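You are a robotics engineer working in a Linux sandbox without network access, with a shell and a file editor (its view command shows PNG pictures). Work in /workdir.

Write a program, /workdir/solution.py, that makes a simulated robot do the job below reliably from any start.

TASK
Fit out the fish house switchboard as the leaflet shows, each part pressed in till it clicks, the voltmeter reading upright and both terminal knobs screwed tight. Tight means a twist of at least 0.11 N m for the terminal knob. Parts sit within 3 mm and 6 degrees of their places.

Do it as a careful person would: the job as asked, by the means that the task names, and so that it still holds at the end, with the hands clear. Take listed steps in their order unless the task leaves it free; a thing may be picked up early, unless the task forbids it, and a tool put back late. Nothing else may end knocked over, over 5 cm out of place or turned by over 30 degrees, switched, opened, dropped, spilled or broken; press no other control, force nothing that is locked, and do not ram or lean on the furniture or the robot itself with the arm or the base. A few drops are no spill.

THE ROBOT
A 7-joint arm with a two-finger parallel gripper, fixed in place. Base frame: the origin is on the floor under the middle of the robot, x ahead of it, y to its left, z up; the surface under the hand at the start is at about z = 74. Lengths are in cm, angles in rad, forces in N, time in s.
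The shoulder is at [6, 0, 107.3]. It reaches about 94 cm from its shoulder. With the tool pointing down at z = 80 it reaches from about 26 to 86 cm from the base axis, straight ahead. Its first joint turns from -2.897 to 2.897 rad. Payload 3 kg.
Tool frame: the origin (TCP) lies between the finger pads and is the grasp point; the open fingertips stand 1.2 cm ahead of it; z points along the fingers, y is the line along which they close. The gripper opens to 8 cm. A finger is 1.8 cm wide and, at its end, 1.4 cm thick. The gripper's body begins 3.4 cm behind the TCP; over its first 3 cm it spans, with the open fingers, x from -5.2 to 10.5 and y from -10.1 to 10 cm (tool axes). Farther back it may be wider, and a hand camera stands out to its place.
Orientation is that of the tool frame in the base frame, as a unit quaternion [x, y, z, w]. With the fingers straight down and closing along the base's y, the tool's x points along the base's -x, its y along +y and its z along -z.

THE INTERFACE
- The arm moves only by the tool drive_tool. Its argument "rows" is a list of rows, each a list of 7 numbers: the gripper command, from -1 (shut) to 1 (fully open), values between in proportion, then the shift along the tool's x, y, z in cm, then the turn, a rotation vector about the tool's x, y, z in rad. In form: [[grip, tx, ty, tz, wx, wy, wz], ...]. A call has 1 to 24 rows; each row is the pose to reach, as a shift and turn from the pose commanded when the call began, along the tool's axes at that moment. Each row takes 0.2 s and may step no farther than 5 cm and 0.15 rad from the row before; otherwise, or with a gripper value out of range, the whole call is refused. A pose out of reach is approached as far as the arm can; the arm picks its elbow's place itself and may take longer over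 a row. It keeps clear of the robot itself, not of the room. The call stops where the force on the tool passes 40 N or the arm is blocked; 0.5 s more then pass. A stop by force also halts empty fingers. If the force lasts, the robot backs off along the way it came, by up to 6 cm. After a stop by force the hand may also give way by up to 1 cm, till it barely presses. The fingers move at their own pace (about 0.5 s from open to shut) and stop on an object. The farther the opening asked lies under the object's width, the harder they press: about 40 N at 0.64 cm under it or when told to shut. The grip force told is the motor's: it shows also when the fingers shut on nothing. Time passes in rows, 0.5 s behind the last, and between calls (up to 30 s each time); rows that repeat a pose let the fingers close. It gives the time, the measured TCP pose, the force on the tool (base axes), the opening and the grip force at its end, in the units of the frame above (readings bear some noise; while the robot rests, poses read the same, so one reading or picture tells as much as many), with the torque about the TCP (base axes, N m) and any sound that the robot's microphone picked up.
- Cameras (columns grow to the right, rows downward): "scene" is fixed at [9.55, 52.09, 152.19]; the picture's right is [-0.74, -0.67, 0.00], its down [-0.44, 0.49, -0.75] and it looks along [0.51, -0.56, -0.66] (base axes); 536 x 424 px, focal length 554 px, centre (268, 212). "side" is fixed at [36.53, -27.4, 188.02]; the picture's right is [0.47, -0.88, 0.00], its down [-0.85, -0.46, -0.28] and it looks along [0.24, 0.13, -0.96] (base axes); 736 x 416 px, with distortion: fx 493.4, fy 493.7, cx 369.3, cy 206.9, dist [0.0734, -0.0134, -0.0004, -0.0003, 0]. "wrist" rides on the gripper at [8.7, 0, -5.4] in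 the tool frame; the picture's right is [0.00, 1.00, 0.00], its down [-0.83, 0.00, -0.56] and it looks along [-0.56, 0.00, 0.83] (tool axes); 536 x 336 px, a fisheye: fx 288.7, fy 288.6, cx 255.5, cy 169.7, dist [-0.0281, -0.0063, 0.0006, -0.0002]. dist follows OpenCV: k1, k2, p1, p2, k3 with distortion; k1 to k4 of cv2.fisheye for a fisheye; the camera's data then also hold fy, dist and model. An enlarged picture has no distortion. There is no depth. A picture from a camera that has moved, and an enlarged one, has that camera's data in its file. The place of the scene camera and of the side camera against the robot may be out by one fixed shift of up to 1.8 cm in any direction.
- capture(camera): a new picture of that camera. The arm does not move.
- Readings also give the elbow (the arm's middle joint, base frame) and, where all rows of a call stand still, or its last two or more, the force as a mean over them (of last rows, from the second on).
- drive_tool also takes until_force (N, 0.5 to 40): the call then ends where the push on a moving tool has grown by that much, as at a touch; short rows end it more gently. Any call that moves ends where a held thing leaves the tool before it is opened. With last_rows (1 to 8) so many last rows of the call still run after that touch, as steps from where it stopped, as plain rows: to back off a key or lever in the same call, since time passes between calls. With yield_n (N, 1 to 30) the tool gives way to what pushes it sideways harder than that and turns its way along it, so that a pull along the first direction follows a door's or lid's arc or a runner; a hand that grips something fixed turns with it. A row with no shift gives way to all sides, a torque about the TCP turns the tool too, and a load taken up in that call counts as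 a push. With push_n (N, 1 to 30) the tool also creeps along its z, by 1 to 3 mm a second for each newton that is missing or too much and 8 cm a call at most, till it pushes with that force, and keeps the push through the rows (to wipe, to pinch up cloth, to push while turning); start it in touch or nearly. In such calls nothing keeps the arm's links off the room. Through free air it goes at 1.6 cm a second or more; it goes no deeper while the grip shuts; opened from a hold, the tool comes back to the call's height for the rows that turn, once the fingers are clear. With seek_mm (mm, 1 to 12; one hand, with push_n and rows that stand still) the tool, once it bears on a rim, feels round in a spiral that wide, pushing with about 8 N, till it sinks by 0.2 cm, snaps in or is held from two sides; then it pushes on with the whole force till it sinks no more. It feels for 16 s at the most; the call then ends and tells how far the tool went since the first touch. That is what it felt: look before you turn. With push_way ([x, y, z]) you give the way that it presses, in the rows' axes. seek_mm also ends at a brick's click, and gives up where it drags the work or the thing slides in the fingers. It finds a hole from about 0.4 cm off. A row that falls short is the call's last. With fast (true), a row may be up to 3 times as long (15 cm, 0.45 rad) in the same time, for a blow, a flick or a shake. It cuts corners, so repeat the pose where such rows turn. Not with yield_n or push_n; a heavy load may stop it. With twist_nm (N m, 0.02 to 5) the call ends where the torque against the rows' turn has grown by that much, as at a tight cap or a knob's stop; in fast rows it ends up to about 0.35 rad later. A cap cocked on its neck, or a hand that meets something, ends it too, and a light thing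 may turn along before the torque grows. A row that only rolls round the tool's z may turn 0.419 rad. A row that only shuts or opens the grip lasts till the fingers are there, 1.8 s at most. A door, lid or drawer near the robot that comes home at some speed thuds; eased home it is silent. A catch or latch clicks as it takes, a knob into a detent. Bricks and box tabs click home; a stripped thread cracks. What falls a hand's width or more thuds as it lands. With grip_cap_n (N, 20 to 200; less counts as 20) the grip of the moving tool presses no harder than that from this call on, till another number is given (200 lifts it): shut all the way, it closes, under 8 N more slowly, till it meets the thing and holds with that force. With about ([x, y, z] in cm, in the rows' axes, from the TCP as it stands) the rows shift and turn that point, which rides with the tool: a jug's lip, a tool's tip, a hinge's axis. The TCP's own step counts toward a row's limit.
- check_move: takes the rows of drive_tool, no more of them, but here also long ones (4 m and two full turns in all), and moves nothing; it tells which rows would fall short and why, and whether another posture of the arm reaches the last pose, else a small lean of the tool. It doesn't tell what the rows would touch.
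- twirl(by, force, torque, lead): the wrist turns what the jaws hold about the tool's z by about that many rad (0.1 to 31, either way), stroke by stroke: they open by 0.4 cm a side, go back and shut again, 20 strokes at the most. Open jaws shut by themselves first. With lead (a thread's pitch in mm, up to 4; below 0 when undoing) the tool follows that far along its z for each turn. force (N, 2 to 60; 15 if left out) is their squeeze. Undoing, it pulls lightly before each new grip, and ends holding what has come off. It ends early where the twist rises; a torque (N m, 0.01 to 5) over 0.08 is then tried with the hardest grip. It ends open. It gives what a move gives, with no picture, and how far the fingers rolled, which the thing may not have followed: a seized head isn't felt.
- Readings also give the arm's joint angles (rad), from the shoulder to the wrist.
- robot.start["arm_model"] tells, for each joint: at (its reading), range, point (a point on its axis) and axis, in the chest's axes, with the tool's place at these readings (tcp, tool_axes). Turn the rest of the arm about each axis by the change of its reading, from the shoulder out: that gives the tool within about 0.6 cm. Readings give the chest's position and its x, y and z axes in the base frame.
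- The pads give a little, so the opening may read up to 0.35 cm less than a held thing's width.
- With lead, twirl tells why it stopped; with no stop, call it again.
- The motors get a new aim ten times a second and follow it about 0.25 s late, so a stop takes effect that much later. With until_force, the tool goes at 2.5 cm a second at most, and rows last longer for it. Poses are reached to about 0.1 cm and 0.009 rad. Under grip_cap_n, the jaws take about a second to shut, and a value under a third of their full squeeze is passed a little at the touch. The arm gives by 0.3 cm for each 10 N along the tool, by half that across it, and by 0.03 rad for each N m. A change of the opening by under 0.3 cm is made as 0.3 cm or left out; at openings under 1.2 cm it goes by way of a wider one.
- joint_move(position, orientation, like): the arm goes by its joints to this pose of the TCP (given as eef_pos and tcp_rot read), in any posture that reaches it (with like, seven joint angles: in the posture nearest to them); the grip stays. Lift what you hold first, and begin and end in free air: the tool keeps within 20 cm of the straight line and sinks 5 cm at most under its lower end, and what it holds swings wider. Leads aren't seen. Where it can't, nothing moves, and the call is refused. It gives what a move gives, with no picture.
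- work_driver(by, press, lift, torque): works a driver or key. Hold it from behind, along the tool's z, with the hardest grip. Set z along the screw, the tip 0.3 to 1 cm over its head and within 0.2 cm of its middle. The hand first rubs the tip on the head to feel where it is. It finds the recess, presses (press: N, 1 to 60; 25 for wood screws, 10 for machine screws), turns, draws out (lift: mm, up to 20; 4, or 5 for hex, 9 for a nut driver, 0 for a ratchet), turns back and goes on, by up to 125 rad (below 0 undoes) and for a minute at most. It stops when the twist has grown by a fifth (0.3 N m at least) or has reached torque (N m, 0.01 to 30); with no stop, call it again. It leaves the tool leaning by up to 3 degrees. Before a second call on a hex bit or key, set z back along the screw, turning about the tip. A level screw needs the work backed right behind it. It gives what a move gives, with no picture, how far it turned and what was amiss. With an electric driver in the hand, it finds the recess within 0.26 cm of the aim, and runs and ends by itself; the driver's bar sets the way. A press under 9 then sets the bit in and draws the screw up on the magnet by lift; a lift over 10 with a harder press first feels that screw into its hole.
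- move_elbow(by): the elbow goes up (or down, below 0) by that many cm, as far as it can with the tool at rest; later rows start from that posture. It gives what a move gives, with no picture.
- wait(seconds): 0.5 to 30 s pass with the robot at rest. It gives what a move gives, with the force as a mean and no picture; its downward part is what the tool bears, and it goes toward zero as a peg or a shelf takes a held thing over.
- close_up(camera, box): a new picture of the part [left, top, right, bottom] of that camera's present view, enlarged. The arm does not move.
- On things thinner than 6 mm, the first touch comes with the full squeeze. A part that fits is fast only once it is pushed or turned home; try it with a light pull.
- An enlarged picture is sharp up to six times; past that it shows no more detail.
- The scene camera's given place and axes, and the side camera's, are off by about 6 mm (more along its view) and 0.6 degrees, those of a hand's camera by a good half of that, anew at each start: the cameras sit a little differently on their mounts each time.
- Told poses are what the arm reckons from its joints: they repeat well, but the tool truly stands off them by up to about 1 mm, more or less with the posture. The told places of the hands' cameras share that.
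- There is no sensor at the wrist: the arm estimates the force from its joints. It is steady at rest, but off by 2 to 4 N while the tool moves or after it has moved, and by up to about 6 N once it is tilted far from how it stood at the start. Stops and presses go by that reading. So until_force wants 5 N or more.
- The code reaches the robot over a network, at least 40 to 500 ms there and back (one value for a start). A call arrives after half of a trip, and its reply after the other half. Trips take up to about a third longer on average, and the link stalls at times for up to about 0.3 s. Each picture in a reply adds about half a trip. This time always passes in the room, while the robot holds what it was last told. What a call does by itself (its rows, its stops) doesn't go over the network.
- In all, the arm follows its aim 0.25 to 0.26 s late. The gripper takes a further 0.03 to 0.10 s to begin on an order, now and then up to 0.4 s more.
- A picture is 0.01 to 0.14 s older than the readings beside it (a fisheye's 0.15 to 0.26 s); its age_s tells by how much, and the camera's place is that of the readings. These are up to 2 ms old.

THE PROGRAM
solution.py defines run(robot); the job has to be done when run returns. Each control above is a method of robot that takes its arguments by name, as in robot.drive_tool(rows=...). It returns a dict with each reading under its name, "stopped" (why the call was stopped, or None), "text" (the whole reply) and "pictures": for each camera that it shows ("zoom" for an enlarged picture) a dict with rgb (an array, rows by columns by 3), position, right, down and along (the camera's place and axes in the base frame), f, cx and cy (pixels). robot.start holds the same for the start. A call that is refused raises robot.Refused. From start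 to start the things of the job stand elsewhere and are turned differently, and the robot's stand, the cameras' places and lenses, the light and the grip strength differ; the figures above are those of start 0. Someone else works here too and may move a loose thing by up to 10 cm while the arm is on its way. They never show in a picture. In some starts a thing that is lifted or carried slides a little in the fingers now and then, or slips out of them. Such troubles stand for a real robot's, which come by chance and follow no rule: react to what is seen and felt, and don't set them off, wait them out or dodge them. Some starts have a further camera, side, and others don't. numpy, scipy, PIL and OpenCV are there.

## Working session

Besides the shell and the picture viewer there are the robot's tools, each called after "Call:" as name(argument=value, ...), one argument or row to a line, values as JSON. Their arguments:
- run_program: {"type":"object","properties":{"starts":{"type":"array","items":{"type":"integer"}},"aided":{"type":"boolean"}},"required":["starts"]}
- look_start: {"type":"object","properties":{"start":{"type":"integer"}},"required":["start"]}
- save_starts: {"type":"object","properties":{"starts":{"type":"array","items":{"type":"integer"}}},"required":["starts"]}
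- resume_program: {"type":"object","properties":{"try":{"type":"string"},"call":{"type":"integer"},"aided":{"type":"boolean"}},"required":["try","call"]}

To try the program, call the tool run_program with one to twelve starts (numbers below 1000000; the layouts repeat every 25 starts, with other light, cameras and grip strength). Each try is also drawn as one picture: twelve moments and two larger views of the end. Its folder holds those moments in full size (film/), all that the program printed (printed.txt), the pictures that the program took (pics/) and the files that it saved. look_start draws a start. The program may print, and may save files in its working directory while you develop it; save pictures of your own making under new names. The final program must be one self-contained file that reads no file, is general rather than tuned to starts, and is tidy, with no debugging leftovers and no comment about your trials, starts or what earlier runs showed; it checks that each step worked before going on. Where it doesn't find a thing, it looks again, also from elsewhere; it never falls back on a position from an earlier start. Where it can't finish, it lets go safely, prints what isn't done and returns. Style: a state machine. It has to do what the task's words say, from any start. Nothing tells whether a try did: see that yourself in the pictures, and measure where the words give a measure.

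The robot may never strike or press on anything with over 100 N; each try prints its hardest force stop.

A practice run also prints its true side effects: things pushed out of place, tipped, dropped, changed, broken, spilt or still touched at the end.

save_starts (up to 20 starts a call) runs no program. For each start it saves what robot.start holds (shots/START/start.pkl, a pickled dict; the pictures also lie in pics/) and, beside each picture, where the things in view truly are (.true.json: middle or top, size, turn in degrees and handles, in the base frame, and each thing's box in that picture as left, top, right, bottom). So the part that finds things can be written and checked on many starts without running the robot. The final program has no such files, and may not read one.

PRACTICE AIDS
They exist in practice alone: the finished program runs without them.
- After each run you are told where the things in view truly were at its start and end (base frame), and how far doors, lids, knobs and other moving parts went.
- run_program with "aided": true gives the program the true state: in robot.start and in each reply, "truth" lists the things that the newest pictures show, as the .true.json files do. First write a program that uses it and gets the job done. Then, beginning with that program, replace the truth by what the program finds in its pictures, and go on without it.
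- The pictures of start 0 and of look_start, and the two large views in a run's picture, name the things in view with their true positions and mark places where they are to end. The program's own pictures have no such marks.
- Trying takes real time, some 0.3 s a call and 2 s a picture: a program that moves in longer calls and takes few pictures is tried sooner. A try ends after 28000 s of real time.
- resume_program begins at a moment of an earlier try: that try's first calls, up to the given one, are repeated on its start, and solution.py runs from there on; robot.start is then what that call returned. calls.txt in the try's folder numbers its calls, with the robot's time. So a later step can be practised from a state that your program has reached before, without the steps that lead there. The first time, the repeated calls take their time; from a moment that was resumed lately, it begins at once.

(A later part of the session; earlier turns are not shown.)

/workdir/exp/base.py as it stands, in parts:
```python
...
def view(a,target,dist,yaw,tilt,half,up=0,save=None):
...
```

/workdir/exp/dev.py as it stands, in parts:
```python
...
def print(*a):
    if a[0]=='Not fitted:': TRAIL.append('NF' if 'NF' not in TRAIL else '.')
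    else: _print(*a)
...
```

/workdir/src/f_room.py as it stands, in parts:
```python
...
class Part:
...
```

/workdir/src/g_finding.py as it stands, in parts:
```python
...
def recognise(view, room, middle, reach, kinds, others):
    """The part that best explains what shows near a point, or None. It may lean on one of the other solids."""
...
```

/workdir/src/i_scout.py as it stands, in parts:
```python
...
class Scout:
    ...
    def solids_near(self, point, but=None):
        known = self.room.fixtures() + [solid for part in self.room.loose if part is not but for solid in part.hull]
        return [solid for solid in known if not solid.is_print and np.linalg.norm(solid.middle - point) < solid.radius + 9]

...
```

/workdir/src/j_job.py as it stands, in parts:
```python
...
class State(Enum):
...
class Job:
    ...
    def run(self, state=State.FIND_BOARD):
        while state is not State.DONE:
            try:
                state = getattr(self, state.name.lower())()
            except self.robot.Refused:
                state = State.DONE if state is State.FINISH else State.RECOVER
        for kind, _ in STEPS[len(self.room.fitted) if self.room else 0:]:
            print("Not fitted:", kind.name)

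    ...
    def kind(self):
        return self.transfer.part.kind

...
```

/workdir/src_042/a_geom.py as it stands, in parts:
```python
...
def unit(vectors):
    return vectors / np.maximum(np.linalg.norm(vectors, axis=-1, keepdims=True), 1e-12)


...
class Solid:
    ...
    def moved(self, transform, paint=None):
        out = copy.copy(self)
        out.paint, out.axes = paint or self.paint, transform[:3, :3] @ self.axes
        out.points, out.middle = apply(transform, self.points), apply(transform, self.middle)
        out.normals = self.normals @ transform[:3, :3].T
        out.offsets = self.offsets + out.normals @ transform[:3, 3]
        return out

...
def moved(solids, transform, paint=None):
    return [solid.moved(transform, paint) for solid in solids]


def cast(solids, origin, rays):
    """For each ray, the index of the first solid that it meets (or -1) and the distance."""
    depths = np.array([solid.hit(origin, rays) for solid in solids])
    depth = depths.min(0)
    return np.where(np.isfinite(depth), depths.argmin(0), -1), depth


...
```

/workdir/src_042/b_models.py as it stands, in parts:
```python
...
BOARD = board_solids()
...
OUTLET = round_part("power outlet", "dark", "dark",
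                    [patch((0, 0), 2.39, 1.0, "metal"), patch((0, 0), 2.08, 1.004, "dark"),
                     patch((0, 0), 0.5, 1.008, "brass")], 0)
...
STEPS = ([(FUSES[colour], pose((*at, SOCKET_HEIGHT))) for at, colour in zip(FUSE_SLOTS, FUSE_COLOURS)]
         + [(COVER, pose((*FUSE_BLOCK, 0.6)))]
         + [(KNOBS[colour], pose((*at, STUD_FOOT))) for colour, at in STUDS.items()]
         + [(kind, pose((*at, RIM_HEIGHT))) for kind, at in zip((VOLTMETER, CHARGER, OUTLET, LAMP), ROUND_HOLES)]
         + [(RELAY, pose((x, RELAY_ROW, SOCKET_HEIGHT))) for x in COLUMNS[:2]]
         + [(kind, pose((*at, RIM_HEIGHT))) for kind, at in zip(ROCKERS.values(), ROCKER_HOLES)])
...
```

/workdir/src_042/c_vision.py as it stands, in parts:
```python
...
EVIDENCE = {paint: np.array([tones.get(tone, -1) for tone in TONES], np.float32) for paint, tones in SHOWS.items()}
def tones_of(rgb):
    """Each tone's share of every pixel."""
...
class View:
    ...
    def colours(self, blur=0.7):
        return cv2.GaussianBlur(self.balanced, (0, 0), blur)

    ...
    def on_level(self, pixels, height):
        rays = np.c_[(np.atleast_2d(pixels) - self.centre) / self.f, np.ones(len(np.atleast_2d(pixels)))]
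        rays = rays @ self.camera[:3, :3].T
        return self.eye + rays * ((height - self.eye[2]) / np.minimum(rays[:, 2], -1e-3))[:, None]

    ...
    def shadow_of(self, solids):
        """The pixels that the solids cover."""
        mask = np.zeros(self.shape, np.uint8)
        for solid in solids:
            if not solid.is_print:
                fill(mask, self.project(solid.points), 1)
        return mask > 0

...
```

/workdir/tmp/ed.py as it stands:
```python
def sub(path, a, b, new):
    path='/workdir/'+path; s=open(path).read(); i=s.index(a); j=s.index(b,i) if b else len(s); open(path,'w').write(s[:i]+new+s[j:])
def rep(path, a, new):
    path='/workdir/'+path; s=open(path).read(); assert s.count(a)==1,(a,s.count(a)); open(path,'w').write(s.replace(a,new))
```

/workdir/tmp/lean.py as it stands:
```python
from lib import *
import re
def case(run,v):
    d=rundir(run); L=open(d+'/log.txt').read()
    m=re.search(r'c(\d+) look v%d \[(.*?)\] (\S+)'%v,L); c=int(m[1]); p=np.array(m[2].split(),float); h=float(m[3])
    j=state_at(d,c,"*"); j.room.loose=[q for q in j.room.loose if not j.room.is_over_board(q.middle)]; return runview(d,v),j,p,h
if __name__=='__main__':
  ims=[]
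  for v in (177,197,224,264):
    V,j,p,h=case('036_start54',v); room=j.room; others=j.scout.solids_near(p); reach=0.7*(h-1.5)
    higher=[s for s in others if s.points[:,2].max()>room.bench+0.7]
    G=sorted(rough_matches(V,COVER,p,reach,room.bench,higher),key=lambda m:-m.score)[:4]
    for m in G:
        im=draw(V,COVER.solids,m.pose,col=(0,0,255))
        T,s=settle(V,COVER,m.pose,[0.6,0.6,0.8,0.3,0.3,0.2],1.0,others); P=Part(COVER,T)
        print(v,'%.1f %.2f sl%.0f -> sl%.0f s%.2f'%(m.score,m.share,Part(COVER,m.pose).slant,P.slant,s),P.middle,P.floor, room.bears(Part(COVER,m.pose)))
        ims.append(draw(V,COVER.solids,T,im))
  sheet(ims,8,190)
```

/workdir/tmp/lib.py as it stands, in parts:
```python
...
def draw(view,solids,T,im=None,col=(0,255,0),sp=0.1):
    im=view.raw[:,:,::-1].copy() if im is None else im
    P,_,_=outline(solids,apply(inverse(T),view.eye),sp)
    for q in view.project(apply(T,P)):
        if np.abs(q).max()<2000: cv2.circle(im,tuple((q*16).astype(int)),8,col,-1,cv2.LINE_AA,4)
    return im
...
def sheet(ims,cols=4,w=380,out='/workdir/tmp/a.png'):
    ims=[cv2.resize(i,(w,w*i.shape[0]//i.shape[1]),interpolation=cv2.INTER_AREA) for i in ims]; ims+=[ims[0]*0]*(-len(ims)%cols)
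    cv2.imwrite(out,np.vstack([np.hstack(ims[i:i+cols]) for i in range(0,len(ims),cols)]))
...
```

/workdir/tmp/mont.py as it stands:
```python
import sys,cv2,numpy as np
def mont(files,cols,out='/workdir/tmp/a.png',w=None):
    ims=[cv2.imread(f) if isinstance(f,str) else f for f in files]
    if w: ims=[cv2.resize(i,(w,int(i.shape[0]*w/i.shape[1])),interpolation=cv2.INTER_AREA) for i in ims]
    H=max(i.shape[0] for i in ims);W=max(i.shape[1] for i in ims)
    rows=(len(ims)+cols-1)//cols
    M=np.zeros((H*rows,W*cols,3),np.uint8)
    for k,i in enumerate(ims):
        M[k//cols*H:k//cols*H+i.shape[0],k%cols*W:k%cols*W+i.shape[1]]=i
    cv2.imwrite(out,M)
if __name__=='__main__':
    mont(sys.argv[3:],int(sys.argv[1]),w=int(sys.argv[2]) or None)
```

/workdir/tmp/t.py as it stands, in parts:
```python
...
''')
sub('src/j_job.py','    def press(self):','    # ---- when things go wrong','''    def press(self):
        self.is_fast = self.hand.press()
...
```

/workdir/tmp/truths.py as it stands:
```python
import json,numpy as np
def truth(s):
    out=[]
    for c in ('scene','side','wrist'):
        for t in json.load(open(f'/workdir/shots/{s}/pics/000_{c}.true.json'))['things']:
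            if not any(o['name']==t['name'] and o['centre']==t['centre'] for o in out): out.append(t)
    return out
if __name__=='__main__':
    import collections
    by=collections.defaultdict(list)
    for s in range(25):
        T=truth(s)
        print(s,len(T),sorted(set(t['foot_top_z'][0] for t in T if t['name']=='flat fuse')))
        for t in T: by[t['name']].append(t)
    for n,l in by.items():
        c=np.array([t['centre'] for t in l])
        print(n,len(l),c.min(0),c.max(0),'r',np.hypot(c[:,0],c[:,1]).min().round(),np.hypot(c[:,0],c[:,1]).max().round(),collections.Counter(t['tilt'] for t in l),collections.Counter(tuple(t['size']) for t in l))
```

```bash
cd /workdir/tmp && python - <<'E'
from ed import sub, rep
rep('src/j_job.py',"""                state = State.DONE if state is State.FINISH else State.RECOVER
""","""                state = {State.RECOVER: State.FINISH, State.FINISH: State.DONE}.get(state, State.RECOVER)
""")
E
sed -n 1,47p ../src/c_vision.py; for r in 62 66 69; do echo == $r; grep -A14 "DROP.*outlet" ../runs/043_start$r/log.txt | grep -E "DROP|look v|recogn" | head -12; done
```

```text
# ---------------------------------------------------------------- colours

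WOOD = np.array([170.0, 128.0, 84.0])

# Clusters of colour, once the bench is balanced to WOOD: the middle and the spread of
# log(red / green), log(green / blue) and log(green).
CLUSTERS = [
    ("wood", (0.27, 0.39, 4.85), (0.04, 0.05, 0.28)),
    ("wood", (0.32, 0.44, 4.45), (0.05, 0.06, 0.25)),
    ("red", (1.25, 0.30, 3.90), (0.28, 0.16, 0.40)),
    ("orange", (0.60, 1.25, 4.65), (0.09, 0.42, 0.45)),
    ("yellow", (0.26, 1.45, 5.00), (0.07, 0.38, 0.35)),
    ("green", (-0.65, 0.72, 4.75), (0.32, 0.20, 0.50)),
    ("blue", (-0.40, -0.44, 4.55), (0.20, 0.15, 0.45)),
    ("dark", (0.10, 0.07, 3.80), (0.08, 0.08, 0.40)),
    ("dark", (0.23, 0.26, 3.60), (0.08, 0.11, 0.35)),
    ("pale", (0.07, 0.08, 5.05), (0.06, 0.07, 0.38)),
    ("pale", (0.16, 0.21, 4.95), (0.05, 0.06, 0.32)),
]
TONES = list(dict.fromkeys(name for name, _, _ in CLUSTERS))

# How well each tone speaks for a paint, from -1 (also for all that are left out) to 1.
SHOWS = {
    "red": {"red": 1, "dark": -0.3, "orange": -0.3},
    "orange": {"orange": 1, "red": 0, "wood": -0.6},
    "yellow": {"yellow": 1, "wood": -0.6},
    "green": {"green": 1, "dark": -0.2},
    "blue": {"blue": 1, "dark": -0.3},
    "dark": {"dark": 1, "pale": -0.2, "wood": -0.7},
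    "ink": {"dark": 1, "pale": -0.5, "wood": -0.2},
    "slit": {"dark": 1, "wood": 0},
    "recess": {"dark": 1, "pale": 0, "blue": 0},
    "grey": {"pale": 1, "dark": 0.5},
    "white": {"pale": 1, "dark": -0.5, "wood": -0.6},
    "clear": {"pale": 1, "dark": 0, "wood": -0.6},
    "ivory": {"pale": 1, "wood": -0.15},
    "slate": {"blue": 1, "pale": 0, "dark": 0},
    "metal": {"pale": 1, "dark": 0.2, "wood": -0.1},
    "chrome": {"pale": 0.3, "dark": 0.2, "wood": 0, "orange": -0.5},
    "brass": {"yellow": 1, "orange": 1, "wood": 0.3, "pale": 0},
    "timber": {"wood": 0},
    "bench": {tone: 0 for tone in TONES} | {"wood": 1, "pale": -1},
    "paper": {tone: 0.3 for tone in TONES} | {"pale": 1, "wood": -1},
    "any": {tone: 0 for tone in TONES},
}
SHOWS |= {colour + " print": {colour: 1, "pale": 0, "dark": 0, "wood": 0} for colour in ("red", "yellow", "blue")}
EVIDENCE = {paint: np.array([tones.get(tone, -1) for tone in TONES], np.float32) for paint, tones in SHOWS.items()}
== 62
  DROP c630 power outlet [69.8  -1.89 86.14] 
   c634 look v119
   c637 look v120
   c638 look v121 [68.43 -2.02 78.16] 8
    recognise at [68.43 -2.02 78.16] -> None
   c641 look v122
   c642 look v123 [55.8  23.47 74.97] 3
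== 66
  DROP c612 power outlet [69.74 -2.08 82.83] 
   c616 look v124
   c619 look v125
   c620 look v126 [68.45 -2.15 78.16] 8
    recognise at [68.45 -2.15 78.16] -> None
   c623 look v127
   c624 look v128 [68.46  7.85 78.15] 8
== 69
  DROP c714 power outlet [74.82 28.15 83.12] 
   c718 look v107
   c719 look v108 [63.47  2.23 75.03] 3
    recognise at [63.47  2.23 75.03] -> None
   c720 look v109 [63.41  4.51 75.03] 3
    recognise at [63.41  4.51 75.03] -> None
   c721 look v110 [63.48  6.54 75.03] 3
    recognise at [63.48  6.54 75.03] -> None
   c724 look v111
```

```bash
cd /workdir/tmp && grep -E "look v.* 8$" ../runs/043_start69/log.txt | head -8; cat > dbg1.py <<'E'
from lean import *
_so=stands_out
def stands_out(view, room, part):
    pixels = np.argwhere(view.shadow_of(part.solids))[::5]
    rays, tones = unit(view.on_level(pixels[:, ::-1], 0) - view.eye), tones_of(view.colours()[tuple(pixels.T)])
    def evidence(solids):
        paints = np.array([EVIDENCE[solid.paint] for solid in solids] + [EVIDENCE["any"]])
        return (tones * paints[cast(solids, view.eye, rays)[0]]).sum(1)
    known = moved(BOARD[1:], room.board) + [solid for fitted in room.fitted for solid in fitted.solids]
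    s=(evidence(part.solids) - evidence(known) > 0.5).sum()/len(pixels)
    print('   so',pd(part),'%.2f'%s); return s>0.22
import lib
lib.stands_out=stands_out
def pd(p): return '%s %s sl%.0f'%(p.kind.name,p.middle,p.slant)
_settle=lib.settle
def settle(*a):
    o=_settle(*a); print('  settle',pd(Part(a[1],a[2])),'->',pd(Part(a[1],o[0])),'%.2f'%o[1]); return o
lib.settle=settle
ims=[]
for a in sys.argv[1:]:
  r,ns=a.split(':')
  for v in map(int,ns.split(',')):
    V,j,p,h=case(r,v); room=j.room; kinds=[OUTLET]
    room.open_seats=lambda k:[room.board@s for o,s in STEPS if o.family==k.family and not any(np.linalg.norm((f.pose-room.board@s)[:3,3])<1 for f in room.fitted)]
    print('=====',r,v)
    part=recognise(V,room,p,6,kinds,j.scout.solids_near(p)); im=V.raw[:,:,::-1].copy()
    print('->',part and pd(part))
    if part: draw(V,part.kind.solids,part.pose,im)
    ims.append(im)
sheet(ims,min(4,len(ims)),380)
E
FIRST=3 OMP_NUM_THREADS=1 python dbg1.py 043_start62:121 043_start66:126 043_start57:178 | cut -c1-150
```

```text
   c91 look v35 [64.51 18.06 78.21] 8
   c178 look v44 [64.51 18.06 78.21] 8
   c288 look v59 [64.51 18.06 78.21] 8
   c407 look v71 [73.51 18.07 78.21] 8
   c470 look v78 [73.49 38.07 78.25] 8
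   c639 look v97 [73.49 38.07 78.25] 8
   c725 look v112 [73.5  28.07 78.23] 8
   c729 look v114 [73.49 38.07 78.25] 8
===== 043_start62 121
  settle power outlet [64.48 -1.93 79.97] sl0 -> power outlet [64.7  -1.95 79.96] sl0 0.47
  settle power outlet [64.18 -2.02 79.82] sl81 -> power outlet [64.09 -2.09 79.82] sl81 0.32
  settle power outlet [64.28 -1.93 79.82] sl81 -> power outlet [64.17 -1.9  79.82] sl81 0.23
  settle power outlet [64.18 -2.02 79.82] sl81 -> power outlet [64.02 -1.93 79.82] sl81 0.34
  settle power outlet [64.28 -1.93 79.82] sl81 -> power outlet [64.07 -1.84 79.82] sl81 0.33
  settle power outlet [64.57 -2.12 79.97] sl180 -> power outlet [64.62 -1.94 79.97] sl180 0.55
   so power outlet [64.62 -1.94 79.97] sl180 0.01
  settle power outlet [69.73 -1.92 77.71] sl0 -> power outlet [69.38 -1.85 78.15] sl10 0.75
   so power outlet [69.38 -1.85 78.15] sl10 0.11
  settle power outlet [64.09 -1.92 77.72] sl0 -> power outlet [64.07 -1.91 78.85] sl11 0.64
   so power outlet [64.07 -1.91 78.85] sl11 0.00
  settle power outlet [64.48 -1.93 79.97] sl0 -> power outlet [64.1  -1.88 79.06] sl13 0.62
   so power outlet [64.1  -1.88 79.06] sl13 0.01
  settle power outlet [64.18 -2.02 79.82] sl81 -> power outlet [64.04 -2.02 79.6 ] sl77 0.36
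  settle power outlet [64.28 -1.93 79.82] sl81 -> power outlet [64.14 -1.96 79.73] sl78 0.30
  settle power outlet [64.18 -2.02 79.82] sl81 -> power outlet [63.89 -2.01 79.5 ] sl64 0.34
  settle power outlet [64.28 -1.93 79.82] sl81 -> power outlet [64.06 -1.64 79.87] sl64 0.26
  settle power outlet [64.57 -2.12 79.97] sl180 -> power outlet [64.51 -2.   81.29] sl170 0.99
  settle power outlet [69.73 -2.29 79.27] sl12 -> power outlet [69.62 -2.1  78.85] sl7 0.72
   so power outlet [69.62 -2.1  78.85] sl7 0.08
  settle power outlet [70.59 -2.17 79.27] sl35 -> power outlet [70.03 -1.99 77.93] sl12 0.85
  settle power outlet [69.97 -2.04 80.27] sl12 -> power outlet [69.7  -1.76 78.86] sl8 0.73
   so power outlet [69.7  -1.76 78.86] sl8 0.08
  settle power outlet [70.47 -2.04 80.27] sl35 -> power outlet [69.83 -1.93 78.9 ] sl10 0.73
   so power outlet [69.83 -1.93 78.9 ] sl10 0.08
  settle power outlet [70.1  -1.92 79.27] sl60 -> power outlet [70.08 -1.69 79.45] sl69 0.40
  settle power outlet [69.85 -1.67 81.47] sl12 -> power outlet [69.62 -1.7  78.84] sl10 0.72
   so power outlet [69.62 -1.7  78.84] sl10 0.08
  settle power outlet [70.1  -2.17 79.27] sl150 -> power outlet [70.14 -1.85 79.21] sl150 0.38
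  settle power outlet [70.34 -2.04 79.27] sl115 -> power outlet [70.27 -1.96 79.62] sl139 0.59
   so power outlet [70.27 -1.96 79.62] sl139 0.05
  settle power outlet [70.1  -2.17 80.27] sl150 -> power outlet [70.12 -2.05 81.1 ] sl154 0.77
  settle power outlet [69.85 -2.04 79.27] sl85 -> power outlet [69.8  -1.74 78.89] sl96 0.33
  settle power outlet [69.85 -2.04 81.47] sl150 -> power outlet [69.83 -1.96 81.89] sl153 0.48
  settle power outlet [69.97 -2.04 80.27] sl85 -> power outlet [70.08 -1.86 79.66] sl88 0.39
  settle power outlet [64.17 -1.92 79.27] sl12 -> power outlet [63.95 -1.94 78.95] sl16 0.66
   so power outlet [63.95 -1.94 78.95] sl16 0.01
  settle power outlet [63.68 -2.05 79.27] sl35 -> power outlet [63.95 -1.93 78.93] sl16 0.66
   so power outlet [63.95 -1.93 78.93] sl16 0.00
  settle power outlet [64.42 -2.17 80.27] sl12 -> power outlet [63.97 -1.99 78.99] sl16 0.67
   so power outlet [63.97 -1.99 78.99] sl16 0.01
  settle power outlet [63.68 -2.05 79.27] sl60 -> power outlet [63.38 -1.99 78.84] sl66 0.43
  settle power outlet [63.8  -1.92 80.27] sl35 -> power outlet [63.96 -1.93 78.94] sl16 0.67
   so power outlet [63.96 -1.93 78.94] sl16 0.01
  settle power outlet [64.3  -2.17 79.27] sl150 -> power outlet [64.54 -1.87 81.22] sl167 0.97
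  settle power outlet [63.93 -1.92 79.27] sl85 -> power outlet [63.82 -1.84 80.11] sl94 0.31
  settle power outlet [63.68 -1.92 79.27] sl115 -> power outlet [63.56 -1.97 79.13] sl128 0.43
  settle power outlet [64.05 -2.17 80.27] sl85 -> power outlet [63.82 -2.01 80.28] sl100 0.39
  settle power outlet [64.42 -1.92 80.27] sl150 -> power outlet [64.59 -1.89 81.3 ] sl166 0.98
  settle power outlet [64.54 -1.92 81.47] sl150 -> power outlet [64.62 -1.97 81.32] sl165 0.99
  settle power outlet [69.91 -2.27 79.27] sl12 -> power outlet [69.63 -2.1  78.86] sl7 0.74
   so power outlet [69.63 -2.1  78.86] sl7 0.08
  settle power outlet [63.51 -2.14 79.27] sl35 -> power outlet [63.95 -1.94 78.93] sl16 0.66
   so power outlet [63.95 -1.94 78.93] sl16 0.00
  settle power outlet [64.49 -2.27 80.27] sl12 -> power outlet [64.02 -2.03 79.05] sl15 0.66
   so power outlet [64.02 -2.03 79.05] sl15 0.01
  settle power outlet [63.75 -1.77 79.27] sl60 -> power outlet [63.44 -1.66 78.82] sl66 0.42
  settle power outlet [70.65 -2.02 80.27] sl35 -> power outlet [70.24 -1.84 78.29] sl19 0.80
  settle power outlet [63.87 -1.9  80.27] sl60 -> power outlet [63.41 -1.83 79.  ] sl69 0.38
  settle power outlet [70.15 -1.9  81.47] sl12 -> power outlet [69.91 -1.41 83.18] sl22 0.38
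  settle power outlet [63.87 -2.02 79.27] sl150 -> power outlet [64.07 -1.82 79.04] sl157 0.41
  settle power outlet [63.63 -1.9  79.27] sl115 -> power outlet [63.54 -1.9  79.18] sl125 0.42
  settle power outlet [64.   -2.02 79.27] sl85 -> power outlet [63.92 -1.93 78.98] sl77 0.32
  settle power outlet [63.87 -1.9  80.27] sl150 -> power outlet [63.98 -1.88 81.22] sl166 0.62
  settle power outlet [63.75 -1.9  80.27] sl115 -> power outlet [63.75 -1.82 79.97] sl121 0.35
  settle power outlet [64.24 -1.9  80.27] sl85 -> power outlet [63.98 -1.73 79.59] sl87 0.28
  settle power outlet [64.12 -1.9  81.47] sl150 -> power outlet [64.04 -1.91 81.35] sl169 0.66
-> None
===== 043_start66 126
  settle power outlet [64.38 -2.18 79.94] sl0 -> power outlet [64.41 -2.09 79.93] sl0 0.42
  settle power outlet [64.19 -1.98 79.79] sl81 -> power outlet [64.24 -1.85 79.79] sl81 0.24
  settle power outlet [64.09 -2.18 79.79] sl81 -> power outlet [64.01 -2.11 79.79] sl81 0.30
  settle power outlet [64.19 -1.98 79.79] sl81 -> power outlet [64.12 -1.93 79.8 ] sl81 0.37
  settle power outlet [64.19 -2.18 79.79] sl81 -> power outlet [64.19 -2.2  79.79] sl81 0.36
  settle power outlet [64.38 -2.08 79.94] sl180 -> power outlet [64.27 -2.15 79.94] sl180 0.45
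  settle power outlet [69.75 -2.05 77.71] sl0 -> power outlet [69.41 -2.17 78.57] sl10 0.79
   so power outlet [69.41 -2.17 78.57] sl10 0.10
  settle power outlet [64.11 -2.05 77.69] sl0 -> power outlet [64.18 -2.09 78.73] sl7 0.54
  settle power outlet [64.38 -2.18 79.94] sl0 -> power outlet [63.93 -2.06 78.85] sl17 0.61
   so power outlet [63.93 -2.06 78.85] sl17 0.01
  settle power outlet [64.19 -1.98 79.79] sl81 -> power outlet [63.96 -1.91 79.65] sl61 0.36
  settle power outlet [64.09 -2.18 79.79] sl81 -> power outlet [63.89 -2.13 79.46] sl63 0.40
  settle power outlet [64.19 -1.98 79.79] sl81 -> power outlet [64.04 -1.79 79.69] sl64 0.27
  settle power outlet [64.19 -2.18 79.79] sl81 -> power outlet [64.05 -2.15 79.5 ] sl78 0.36
  settle power outlet [64.38 -2.08 79.94] sl180 -> power outlet [64.48 -2.1  81.22] sl172 1.00
  settle power outlet [69.5  -2.42 79.24] sl12 -> power outlet [69.48 -2.26 78.7 ] sl9 0.74
   so power outlet [69.48 -2.26 78.7 ] sl9 0.10
  settle power outlet [70.61 -1.93 79.24] sl35 -> power outlet [70.26 -1.95 78.03] sl18 0.81
  settle power outlet [70.49 -2.42 80.24] sl35 -> power outlet [70.25 -2.15 78.02] sl18 0.80
  settle power outlet [69.5  -1.93 80.24] sl12 -> power outlet [69.41 -1.98 78.66] sl10 0.77
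   so power outlet [69.41 -1.98 78.66] sl10 0.10
  settle power outlet [70.24 -2.05 79.24] sl60 -> power outlet [70.18 -2.11 80.08] sl62 0.34
  settle power outlet [70.12 -2.05 79.24] sl150 -> power outlet [70.08 -2.09 80.96] sl157 0.73
   so power outlet [70.08 -2.09 80.96] sl157 0.04
  settle power outlet [70.12 -2.18 80.24] sl150 -> power outlet [70.09 -2.15 81.02] sl157 0.74
  settle power outlet [70.36 -2.18 79.24] sl115 -> power outlet [70.25 -2.22 79.93] sl135 0.46
  settle power outlet [70.24 -2.05 80.24] sl115 -> power outlet [70.19 -2.05 81.03] sl151 0.65
   so power outlet [70.19 -2.05 81.03] sl151 0.05
  settle power outlet [69.87 -2.3  79.24] sl85 -> power outlet [69.93 -2.44 79.5 ] sl95 0.30
  settle power outlet [64.2  -2.05 79.24] sl12 -> power outlet [63.93 -2.05 78.84] sl17 0.61
   so power outlet [63.93 -2.05 78.84] sl17 0.01
  settle power outlet [63.58 -2.17 79.24] sl35 -> power outlet [63.93 -2.05 78.83] sl17 0.61
   so power outlet [63.93 -2.05 78.83] sl17 0.01
  settle power outlet [63.58 -2.17 79.24] sl60 -> power outlet [63.4  -1.99 78.98] sl65 0.46
  settle power outlet [64.44 -2.42 80.24] sl12 -> power outlet [63.95 -2.12 78.87] sl17 0.62
   so power outlet [63.95 -2.12 78.87] sl17 0.01
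  settle power outlet [63.7  -2.17 80.24] sl35 -> power outlet [63.69 -2.17 79.11] sl31 0.55
  settle power outlet [63.7  -2.17 79.24] sl150 -> power outlet [63.66 -2.16 79.27] sl153 0.35
  settle power outlet [63.83 -1.93 79.24] sl85 -> power outlet [63.81 -2.   80.05] sl100 0.34
  settle power outlet [64.32 -1.43 80.24] sl60 -> power outlet [64.56 -1.28 79.63] sl60 0.41
  settle power outlet [64.32 -1.43 79.24] sl115 -> power outlet [64.44 -1.44 80.69] sl145 0.62
   so power outlet [64.44 -1.44 80.69] sl145 0.01
  settle power outlet [64.07 -2.05 80.24] sl85 -> power outlet [63.91 -2.01 80.3 ] sl97 0.31
  settle power outlet [64.44 -1.31 80.24] sl115 -> power outlet [64.5  -1.47 80.85] sl147 0.64
   so power outlet [64.5  -1.47 80.85] sl147 0.01
  settle power outlet [64.2  -1.56 80.24] sl150 -> power outlet [64.3  -1.54 80.94] sl154 0.65
   so power outlet [64.3  -1.54 80.94] sl154 0.01
  settle power outlet [64.81 -1.31 81.44] sl115 -> power outlet [64.6  -1.5  80.86] sl146 0.63
   so power outlet [64.6  -1.5  80.86] sl146 0.01
  settle power outlet [64.44 -1.43 81.44] sl150 -> power outlet [64.39 -1.56 80.94] sl154 0.63
   so power outlet [64.39 -1.56 80.94] sl154 0.01
  settle power outlet [64.26 -2.4  79.24] sl12 -> power outlet [63.96 -2.18 78.86] sl17 0.63
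   so power outlet [63.96 -2.18 78.86] sl17 0.01
  settle power outlet [63.53 -1.9  79.24] sl35 -> power outlet [63.93 -2.02 78.83] sl17 0.61
   so power outlet [63.93 -2.02 78.83] sl17 0.01
  settle power outlet [64.02 -2.15 80.24] sl12 -> power outlet [63.94 -2.06 78.83] sl17 0.61
   so power outlet [63.94 -2.06 78.83] sl17 0.01
  settle power outlet [63.89 -2.03 79.24] sl60 -> power outlet [63.86 -2.15 78.71] sl68 0.35
  settle power outlet [64.14 -1.41 80.24] sl35 -> power outlet [63.99 -1.88 78.84] sl17 0.65
   so power outlet [63.99 -1.88 78.84] sl17 0.01
  settle power outlet [63.53 -2.15 79.24] sl115 -> power outlet [63.55 -1.96 79.01] sl130 0.47
  settle power outlet [63.77 -2.15 79.24] sl150 -> power outlet [63.63 -2.   79.45] sl157 0.47
  settle power outlet [64.14 -2.03 80.24] sl60 -> power outlet [64.08 -2.06 79.53] sl78 0.36
  settle power outlet [64.02 -2.15 79.24] sl85 -> power outlet [63.92 -2.12 78.86] sl73 0.30
  settle power outlet [63.89 -2.15 80.24] sl150 -> power outlet [64.03 -2.07 81.14] sl169 0.66
  settle power outlet [64.14 -1.78 81.44] sl12 -> power outlet [64.52 -2.14 81.39] sl2 0.32
  settle power outlet [64.51 -1.41 81.44] sl60 -> power outlet [64.59 -1.27 81.77] sl57 0.30
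  settle power outlet [64.51 -1.41 80.24] sl115 -> power outlet [64.51 -1.47 80.85] sl147 0.62
   so power outlet [64.51 -1.47 80.85] sl147 0.01
  settle power outlet [64.76 -1.17 81.44] sl115 -> power outlet [64.54 -1.44 80.88] sl145 0.62
   so power outlet [64.54 -1.44 80.88] sl145 0.01
-> None
===== 043_start57 178
  settle power outlet [69.74 -1.91 79.97] sl0 -> power outlet [69.69 -1.88 79.97] sl0 0.39
  settle power outlet [70.92 -1.51 79.83] sl81 -> power outlet [70.88 -1.53 79.83] sl81 0.48
  settle power outlet [70.23 -1.42 79.83] sl81 -> power outlet [70.2  -1.44 79.83] sl81 0.34
  settle power outlet [70.42 -1.71 79.83] sl81 -> power outlet [70.39 -1.77 79.83] sl81 0.39
  settle power outlet [71.11 -1.32 79.83] sl81 -> power outlet [71.18 -1.28 79.83] sl81 0.49
  settle power outlet [69.64 -2.01 79.97] sl180 -> power outlet [69.62 -2.03 79.97] sl180 0.39
  settle power outlet [69.65 -1.97 77.71] sl0 -> power outlet [69.72 -1.88 78.91] sl3 0.51
  settle power outlet [64.09 -1.9  77.72] sl0 -> power outlet [64.26 -1.92 78.83] sl6 0.57
   so power outlet [64.26 -1.92 78.83] sl6 0.01
  settle power outlet [69.74 -1.91 79.97] sl0 -> power outlet [70.02 -1.79 79.04] sl17 0.62
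   so power outlet [70.02 -1.79 79.04] sl17 0.02
  settle power outlet [70.92 -1.51 79.83] sl81 -> power outlet [70.69 -1.56 79.84] sl68 0.40
  settle power outlet [70.23 -1.42 79.83] sl81 -> power outlet [70.21 -1.37 80.91] sl72 0.33
  settle power outlet [70.42 -1.71 79.83] sl81 -> power outlet [70.17 -1.75 80.58] sl98 0.33
  settle power outlet [71.11 -1.32 79.83] sl81 -> power outlet [71.17 -1.33 80.23] sl78 0.50
  settle power outlet [69.64 -2.01 79.97] sl180 -> power outlet [69.58 -1.87 81.35] sl174 0.81
  settle power outlet [70.35 -1.65 79.27] sl35 -> power outlet [70.25 -1.72 79.59] sl39 0.55
  settle power outlet [70.59 -1.65 80.27] sl60 -> power outlet [70.44 -1.56 80.09] sl57 0.45
  settle power outlet [70.72 -1.53 79.27] sl60 -> power outlet [70.43 -1.56 80.  ] sl57 0.45
  settle power outlet [70.35 -1.53 80.27] sl35 -> power outlet [70.19 -1.5  79.86] sl42 0.50
  settle power outlet [70.22 -1.53 81.47] sl35 -> power outlet [70.1  -1.58 82.19] sl37 0.33
  settle power outlet [70.59 -1.65 81.47] sl60 -> power outlet [70.52 -1.6  80.77] sl61 0.42
  settle power outlet [69.98 -2.02 79.27] sl12 -> power outlet [70.05 -1.78 79.04] sl19 0.60
   so power outlet [70.05 -1.78 79.04] sl19 0.02
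  settle power outlet [70.72 -1.53 80.27] sl115 -> power outlet [70.4  -1.69 81.14] sl141 0.63
   so power outlet [70.4  -1.69 81.14] sl141 0.28
  settle power outlet [70.47 -1.4  79.27] sl115 -> power outlet [70.34 -1.63 79.95] sl120 0.49
  settle power outlet [69.98 -1.89 80.27] sl12 -> power outlet [69.96 -1.8  79.02] sl14 0.57
  settle power outlet [70.22 -1.4  81.47] sl115 -> power outlet [70.23 -1.33 81.59] sl105 0.47
  settle power outlet [70.22 -1.53 81.47] sl12 -> power outlet [70.01 -1.71 82.49] sl10 0.33
  settle power outlet [70.72 -1.53 80.27] sl150 -> power outlet [70.39 -1.69 81.18] sl141 0.62
  settle power outlet [70.47 -1.65 81.47] sl150 -> power outlet [70.38 -1.7  81.25] sl142 0.65
  settle power outlet [64.3  -2.14 79.27] sl12 -> power outlet [63.98 -1.97 78.96] sl18 0.69
   so power outlet [63.98 -1.97 78.96] sl18 0.01
  settle power outlet [63.68 -2.14 79.27] sl35 -> power outlet [63.95 -1.92 78.96] sl19 0.68
   so power outlet [63.95 -1.92 78.96] sl19 0.01
  settle power outlet [64.55 -2.14 80.27] sl12 -> power outlet [64.03 -2.01 79.06] sl17 0.64
   so power outlet [64.03 -2.01 79.06] sl17 0.01
  settle power outlet [63.81 -2.14 80.27] sl35 -> power outlet [63.95 -1.92 78.96] sl19 0.68
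   so power outlet [63.95 -1.92 78.96] sl19 0.01
  settle power outlet [63.68 -2.02 79.27] sl60 -> power outlet [63.44 -1.85 78.96] sl66 0.48
  settle power outlet [63.93 -1.9  79.27] sl85 -> power outlet [63.96 -1.88 79.97] sl92 0.34
  settle power outlet [64.3  -2.14 79.27] sl150 -> power outlet [64.58 -1.87 81.15] sl167 0.97
  settle power outlet [63.68 -2.02 79.27] sl115 -> power outlet [63.6  -1.9  79.13] sl128 0.46
  settle power outlet [64.42 -1.9  80.27] sl150 -> power outlet [64.68 -1.91 81.29] sl164 1.00
  settle power outlet [70.4  -1.63 79.27] sl35 -> power outlet [70.25 -1.72 79.6 ] sl39 0.55
   so power outlet [70.25 -1.72 79.6 ] sl39 0.14
  settle power outlet [70.65 -1.63 79.27] sl60 -> power outlet [70.45 -1.56 80.04] sl59 0.45
  settle power outlet [70.65 -1.63 80.27] sl60 -> power outlet [70.44 -1.56 80.16] sl56 0.44
  settle power outlet [70.4  -1.63 80.27] sl35 -> power outlet [70.26 -1.63 79.69] sl42 0.53
  settle power outlet [70.77 -1.26 81.47] sl35 -> power outlet [70.65 -1.39 82.46] sl29 0.32
  settle power outlet [70.4  -1.38 81.47] sl60 -> power outlet [70.09 -1.59 83.51] sl60 0.30
  settle power outlet [69.91 -1.63 79.27] sl12 -> power outlet [70.04 -1.75 79.02] sl19 0.61
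   so power outlet [70.04 -1.75 79.02] sl19 0.03
  settle power outlet [70.77 -1.51 80.27] sl115 -> power outlet [70.41 -1.69 81.13] sl141 0.64
   so power outlet [70.41 -1.69 81.13] sl141 0.28
  settle power outlet [70.77 -1.51 79.27] sl115 -> power outlet [70.44 -1.68 80.98] sl138 0.56
  settle power outlet [70.52 -1.63 81.47] sl115 -> power outlet [70.39 -1.69 81.19] sl141 0.63
  settle power outlet [70.03 -2.   80.27] sl12 -> power outlet [70.07 -1.81 79.09] sl19 0.61
  settle power outlet [70.4  -1.51 81.47] sl12 -> power outlet [69.94 -1.75 81.95] sl24 0.32
  settle power outlet [70.65 -1.63 80.27] sl150 -> power outlet [70.39 -1.7  81.2 ] sl142 0.64
  settle power outlet [70.15 -1.75 79.27] sl150 -> power outlet [70.21 -1.67 81.14] sl150 0.73
-> None
```

View /workdir/tmp/a.png

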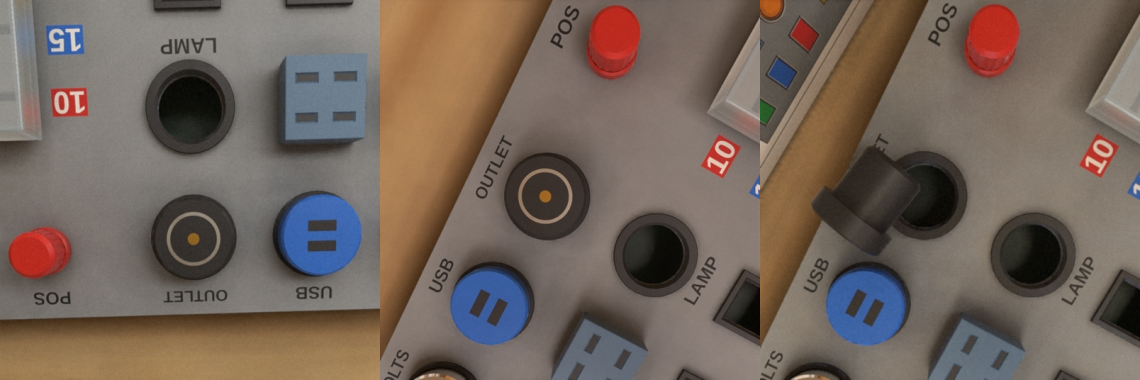

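```bash
cd /workdir && sed -n 68,345p src/c_vision.py
```

```text
# ---------------------------------------------------------------- pictures

@dataclass
class Lens:
    """What is learnt about the wrist camera: how it truly sits on its mount, and its colour gains."""
    seating: np.ndarray = field(default_factory=lambda: np.eye(4))
    gains: np.ndarray = field(default_factory=lambda: np.ones(3))


class View:
    """An enlarged wrist picture with its camera."""

    def __init__(self, picture, lens, opening):
        self.raw, self.lens, self.opening = picture["rgb"], lens, opening
        self.f, self.centre = picture["f"], np.array([picture["cx"], picture["cy"]]) - 0.5
        axes = Rotation.from_matrix(np.c_[picture["right"], picture["down"], picture["along"]]).as_matrix()
        self.told = pose(picture["position"], axes)
        self.tool = self.told @ inverse(CAMERA_MOUNT)
        self.shape = self.raw.shape[:2]

    @property
    def camera(self):
        return self.told @ self.lens.seating

    @property
    def eye(self):
        return self.camera[:3, 3]

    @cached_property
    def balanced(self):
        """The picture with the bench brought to WOOD. Overexposed red is told from the other two colours."""
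        rgb = self.raw.astype(np.float32) * np.float32(self.lens.gains)
        likely = rgb[..., 1] * np.clip(rgb[..., 1] / (rgb[..., 2] + 1), 1, 1.45) ** 0.65
        rgb[..., 0] = np.maximum(rgb[..., 0], likely * (self.raw[..., 0] > 246))
        sample = rgb[::8, ::8]
        wood = tones_of(sample)[..., 0] > 0.8
        return rgb * np.float32(np.clip(WOOD[1] / np.median(sample[wood, 1]), 0.7, 1.4) if wood.mean() > 0.25 else 1)

    def colours(self, blur=0.7):
        return cv2.GaussianBlur(self.balanced, (0, 0), blur)

    def pixels_of(self, seen):
        """Pixels of points that are given in the camera's frame."""
        return seen[..., :2] / np.maximum(seen[..., 2:], 0.5) * self.f + self.centre

    def project(self, points):
        return self.pixels_of(apply(inverse(self.camera), points))

    def on_level(self, pixels, height):
        rays = np.c_[(np.atleast_2d(pixels) - self.centre) / self.f, np.ones(len(np.atleast_2d(pixels)))]
        rays = rays @ self.camera[:3, :3].T
        return self.eye + rays * ((height - self.eye[2]) / np.minimum(rays[:, 2], -1e-3))[:, None]

    def hand(self, grown=0.1):
        return moved(fingers(self.opening, grown), self.tool)

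    def shadow_of(self, solids):
        """The pixels that the solids cover."""
        mask = np.zeros(self.shape, np.uint8)
        for solid in solids:
            if not solid.is_print:
                fill(mask, self.project(solid.points), 1)
        return mask > 0

    def open_pixels(self, hidden_by=()):
        """The pixels that show neither the hand nor the given solids."""
        mask = ~self.shadow_of(self.hand(0.4) + list(hidden_by))
        mask[max(0, int(self.centre[1] + 0.68 * self.f)):] = False
        return mask

    def flatten(self, middle, half, step, hidden_by=()):
        """The colours as they lie on the level plane round a point (rows along y), and where they show."""
        offsets = (np.arange(2 * int(half / step) + 1) - int(half / step)) * step
        points = middle + np.stack([*np.meshgrid(offsets, offsets), np.zeros((len(offsets),) * 2)], -1)
        where = self.project(points).astype(np.float32)
        blur = max(0.5, 0.35 * step * self.f / np.linalg.norm(middle - self.eye))
        rgb = cv2.remap(self.colours(blur), where, None, cv2.INTER_LINEAR)
        return rgb, cv2.remap(self.open_pixels(hidden_by).astype(np.uint8), where, None, cv2.INTER_NEAREST)

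    def flat_tones(self, middle, half, step, hidden_by=()):
        rgb, shown = self.flatten(middle, half, step, hidden_by)
        return tones_of(rgb) * shown[..., None]


def fill(canvas, pixels, value):
    corners = cv2.convexHull(np.round(np.clip(pixels, -2e4, 2e4) * 8).astype(np.int32))
    cv2.fillConvexPoly(canvas, corners, value, shift=3)


def back_to_front(solids, eye):
    """The order in which to paint solids that are stacked along their frame's z."""
    order = sorted(range(len(solids)), key=lambda i: -abs(solids[i].middle[2] - eye[2]))
    return [i for i in order if not solids[i].is_print or solids[i].normals[-1] @ eye > solids[i].offsets[-1]]


# ---------------------------------------------------------------- rough search

@dataclass
class Match:
    score: float
    share: float
    pose: np.ndarray


def search(view, solids, attitudes, middle, reach, step, hidden_by=()):
    """Slides each attitude of a shape over the level plane round a point.

    An attitude is the shape's pose with that point's x and y taken as zero. Returns the best match
    of each, scored by the colours and edges that speak for it and by their share of the whole.
    """
    corners = np.vstack([solid.points for solid in solids])
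    starts = np.cumsum([0] + [len(solid.points) for solid in solids])
    under, farthest = pose((middle[0], middle[1], 0)), 3 * np.linalg.norm(corners, axis=1).max()
    flat = []
    for attitude in attitudes:
        rays = apply(under @ attitude, corners) - view.eye
        spots = view.eye + rays * ((middle[2] - view.eye[2]) / np.minimum(rays[:, 2:], -1e-3)) - middle
        flat.append(np.clip(spots[:, :2], -farthest, farthest) / step)
    size, slide = int(np.abs(flat).max()) + 2, int(reach / step)
    rgb, shown = view.flatten(middle, (size + slide + 0.5) * step, step, hidden_by)
    tones, root = tones_of(rgb) * shown[..., None], np.sqrt(rgb + 20)
    slopes = np.linalg.norm(np.concatenate(np.gradient(root, axis=(0, 1)), 2), axis=2) / root.mean(2)
    edges = 2 * (np.minimum(slopes / 0.05, 1) - 0.35) * cv2.erode(shown, np.ones((3, 3), np.uint8))
    paints = list(dict.fromkeys(solid.paint for solid in solids))
    evidence = [np.ascontiguousarray(tones @ EVIDENCE[paint]) for paint in paints]
    matches = []
    for attitude, pixels in zip(attitudes, flat):
        stencil = np.zeros((2 * size + 1,) * 2, np.uint8)
        for i in back_to_front(solids, apply(inverse(under @ attitude), view.eye)):
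            fill(stencil, pixels[starts[i]:starts[i + 1]] + size, paints.index(solids[i].paint) + 1)
        borders = cv2.morphologyEx(stencil, cv2.MORPH_GRADIENT, cv2.getStructuringElement(cv2.MORPH_CROSS, (3, 3))) > 0
        scores, whole = cv2.matchTemplate(edges, borders.astype(np.float32), cv2.TM_CCORR), borders.sum() + 1
        for k, paint in enumerate(paints):
            mask = (stencil == k + 1).astype(np.float32)
            scores += cv2.matchTemplate(evidence[k], mask, cv2.TM_CCORR)
            whole += mask.sum() * EVIDENCE[paint].max()
        _, best, _, where = cv2.minMaxLoc(scores)
        shift = (np.array(where) - len(scores) // 2) * step
        matches.append(Match(best * step ** 2, best / whole, pose((*shift, 0)) @ under @ attitude))
    return matches


def best_of(matches):
    return max(matches, key=lambda match: match.score)


# ---------------------------------------------------------------- fine fit to edges

def outline(solids, eye, spacing, blockers=()):
    """Points on the edges that show from the eye, with outward normals and the paint inside them."""
    points, normals, owners = [], [], []
    for k, solid in enumerate(solids):
        facing = solid.normals @ eye > solid.offsets
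        edges = solid.edges
        edges = edges[:len(edges) * facing[-1]] if solid.is_print else edges[facing[edges[:, 2]] != facing[edges[:, 3]]]
        first, run = solid.points[edges[:, 0]], solid.points[edges[:, 1]] - solid.points[edges[:, 0]]
        lengths = np.linalg.norm(run, axis=1)
        if lengths.sum() < spacing:
            continue
        marks = np.arange(spacing / 2, lengths.sum(), spacing)
        edge = np.searchsorted(np.cumsum(lengths), marks)
        left = np.cumsum(lengths)[edge] - marks
        keep = np.minimum(left, lengths[edge] - left) >= solid.fillet
        edge, left = edge[keep], left[keep]
        out = unit(np.cross(run[edge], first[edge] - eye))
        out *= np.sign(((first[edge] - solid.middle) * out).sum(1))[:, None]
        corner = sum(np.abs((out * solid.normals[edges[edge, side]]).sum(1)) for side in (2, 3)) - 1
        points.append(first[edge] + run[edge] * (1 - left / lengths[edge])[:, None])
        normals.append(np.c_[out, solid.fillet * corner])
        owners.append(np.full(len(edge), k))
    if not points:
        return np.zeros((0, 3)), np.zeros((0, 3)), np.zeros(0, str)
    points, normals, owners = np.vstack(points), np.vstack(normals), np.concatenate(owners)
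    normals, rounding = normals[:, :3], normals[:, 3:]
    everything = list(solids) + list(blockers)
    paints = np.array([solid.paint for solid in solids] + ["any"] * len(blockers) + ["nothing"])
    inside, _ = cast(everything, eye, unit(points - 0.015 * normals - eye))
    outside, behind = cast(everything, eye, unit(points + 0.04 * normals - eye))
    covered = (paints[outside] == "any") & (behind < np.linalg.norm(points - eye, axis=1) + 0.5)
    keep = (inside == owners) & (paints[outside] != paints[owners]) & (paints[owners] != "any") & ~covered
    return (points - normals * rounding)[keep], normals[keep], paints[owners[keep]]


def find_edges(colours, pixels, normals, paints, reach):
    """For each point, how far along its normal the likeliest edge lies, and how clear it is (0 to 1)."""
    steps = np.arange(-reach - 3, reach + 3.5)
    line = pixels[:, None] + steps[None, :, None] * normals[:, None]
    aside = normals[:, None, ::-1] * (-1.5, 1.5)
    profile = sum(cv2.remap(colours, (line + k * aside).astype(np.float32), None, cv2.INTER_LINEAR,
                            borderMode=cv2.BORDER_REPLICATE) for k in (-1, 0, 1)) / 3
    root = np.sqrt(profile + 20)
    slope = np.linalg.norm(root[:, 2:] - root[:, :-2], axis=2) / root[:, 1:-1].mean(2)
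    fits = (tones_of(profile) * np.array([EVIDENCE[paint] for paint in paints])[:, None]).sum(2)
    drop = np.clip(fits[:, :-6] - fits[:, 6:], -0.2, 1)
    before, here, after = slope[:, 1:-3], slope[:, 2:-2], slope[:, 3:-1]
    steps = steps[3:-3]
    merit = np.minimum(here, 0.5) * (0.3 + drop) * np.exp(-0.5 * (steps / reach) ** 2)
    merit *= (here >= before) & (here >= after)
    rows, k = np.arange(len(pixels)), merit.argmax(1)
    a, b, c = before[rows, k], here[rows, k], after[rows, k]
    offsets = steps[k] + np.clip(0.5 * (a - c) / np.minimum(a - 2 * b + c, -1e-6), -0.5, 0.5)
    return offsets, np.clip((b - 0.015) / 0.06, 0, 1) * (merit[rows, k] > 0)


@dataclass
class Fit:
    values: np.ndarray
    support: float
    length: float
    doubt: np.ndarray


def align(solids, views, place, spread, reach, spacing=0.1, blockers=lambda view: ()):
    """Lays a shape's edges on those of the pictures.

    place(values, view) gives the shape's pose in a view's camera; the values start at zero and are
    expected to stay within their spread. The fit tells what share of the outline found an edge, how
    long that outline is and how uncertain each value remains.
    """
    spread = np.asarray(spread, float)
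    values = np.zeros(len(spread))
    pictures = [view.colours() for view in views]
    in_front = [moved(view.hand() + list(blockers(view)), inverse(view.camera)) for view in views]
    support, length, doubt = 0.0, 0.0, spread
    for stage in np.geomspace(reach, 0.04, 3 + int(np.log2(reach / 0.04))):
        slopes, misses, weights, grains = [], [], [], []
        for view, colours, front in zip(views, pictures, in_front):
            seen = place(values, view)
            points, normals, paints = outline(solids, inverse(seen)[:3, 3], spacing, moved(front, inverse(seen)))
            ahead = apply(seen, points)
            pixels = view.pixels_of(ahead)
            shown = ((pixels > 3) & (pixels < np.array(view.shape[::-1]) - 4)).all(1) & (ahead[:, 2] > 2)
            shown &= ahead[:, 1] < 0.7 * ahead[:, 2]
            if shown.sum() < 3:
                continue
            points, normals, paints, pixels = points[shown], normals[shown], paints[shown], pixels[shown]
            normals = unit(view.pixels_of(apply(seen, points + 0.01 * normals)) - pixels)
            grain = np.median(ahead[shown, 2]) / view.f
            offsets, clearness = find_edges(colours, pixels, normals, paints, max(2, round(stage / grain)))
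            shifts = [view.pixels_of(apply(place(values + 1e-5 * one, view), points)) - pixels
                      for one in np.eye(len(values))]
            slopes.append((np.array(shifts) * normals).sum(2).T * grain / 1e-5)
            misses.append(offsets * grain)
            weights.append(clearness)
            grains.append(np.full(len(offsets), max(0.6 * grain, 0.012)))
        if not slopes:
            return Fit(values, 0.0, 0.0, spread)
        slopes, misses, weights, grains = (np.concatenate(part) for part in (slopes, misses, weights, grains))
        change = np.zeros(len(values))
        for _ in range(6):
            trust = weights * spacing / (2 * grains) ** 2
            trust = trust / (1 + ((misses - slopes @ change) / np.maximum(grains, stage / 3)) ** 2)
            normal = slopes.T @ (slopes * trust[:, None]) + np.diag(spread ** -2)
            change = np.linalg.solve(normal, slopes.T @ (trust * misses) - values / spread ** 2)
        values = values + change
        support = np.mean(weights * (np.abs(misses - slopes @ change) < 2.5 * grains))
        length, doubt = len(misses) * spacing, np.sqrt(np.diag(np.linalg.inv(normal)))
    return Fit(values, support, length, doubt)


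def about(guess, middle, values):
    """The guess, shifted and turned about a point of it along the base's axes."""
    pivot = pose(apply(guess, middle))
    return pivot @ nudge(values) @ inverse(pivot) @ guess


def refine(solids, views, guess, spread, reach, middle=(0, 0, 0), **options):
    """The pose near the guess that fits the pictures best, and the fit."""
    fit = align(solids, views, lambda values, view: inverse(view.camera) @ about(guess, middle, values),
                spread, reach, **options)
    return about(guess, middle, fit.values), fit


def on_a_level(shift, degrees, height=0.03):
    """The spread of a pose that is free only to slide and turn on what it rests on."""
    return [shift, shift, height, 0.002, 0.002, np.radians(degrees)]
```

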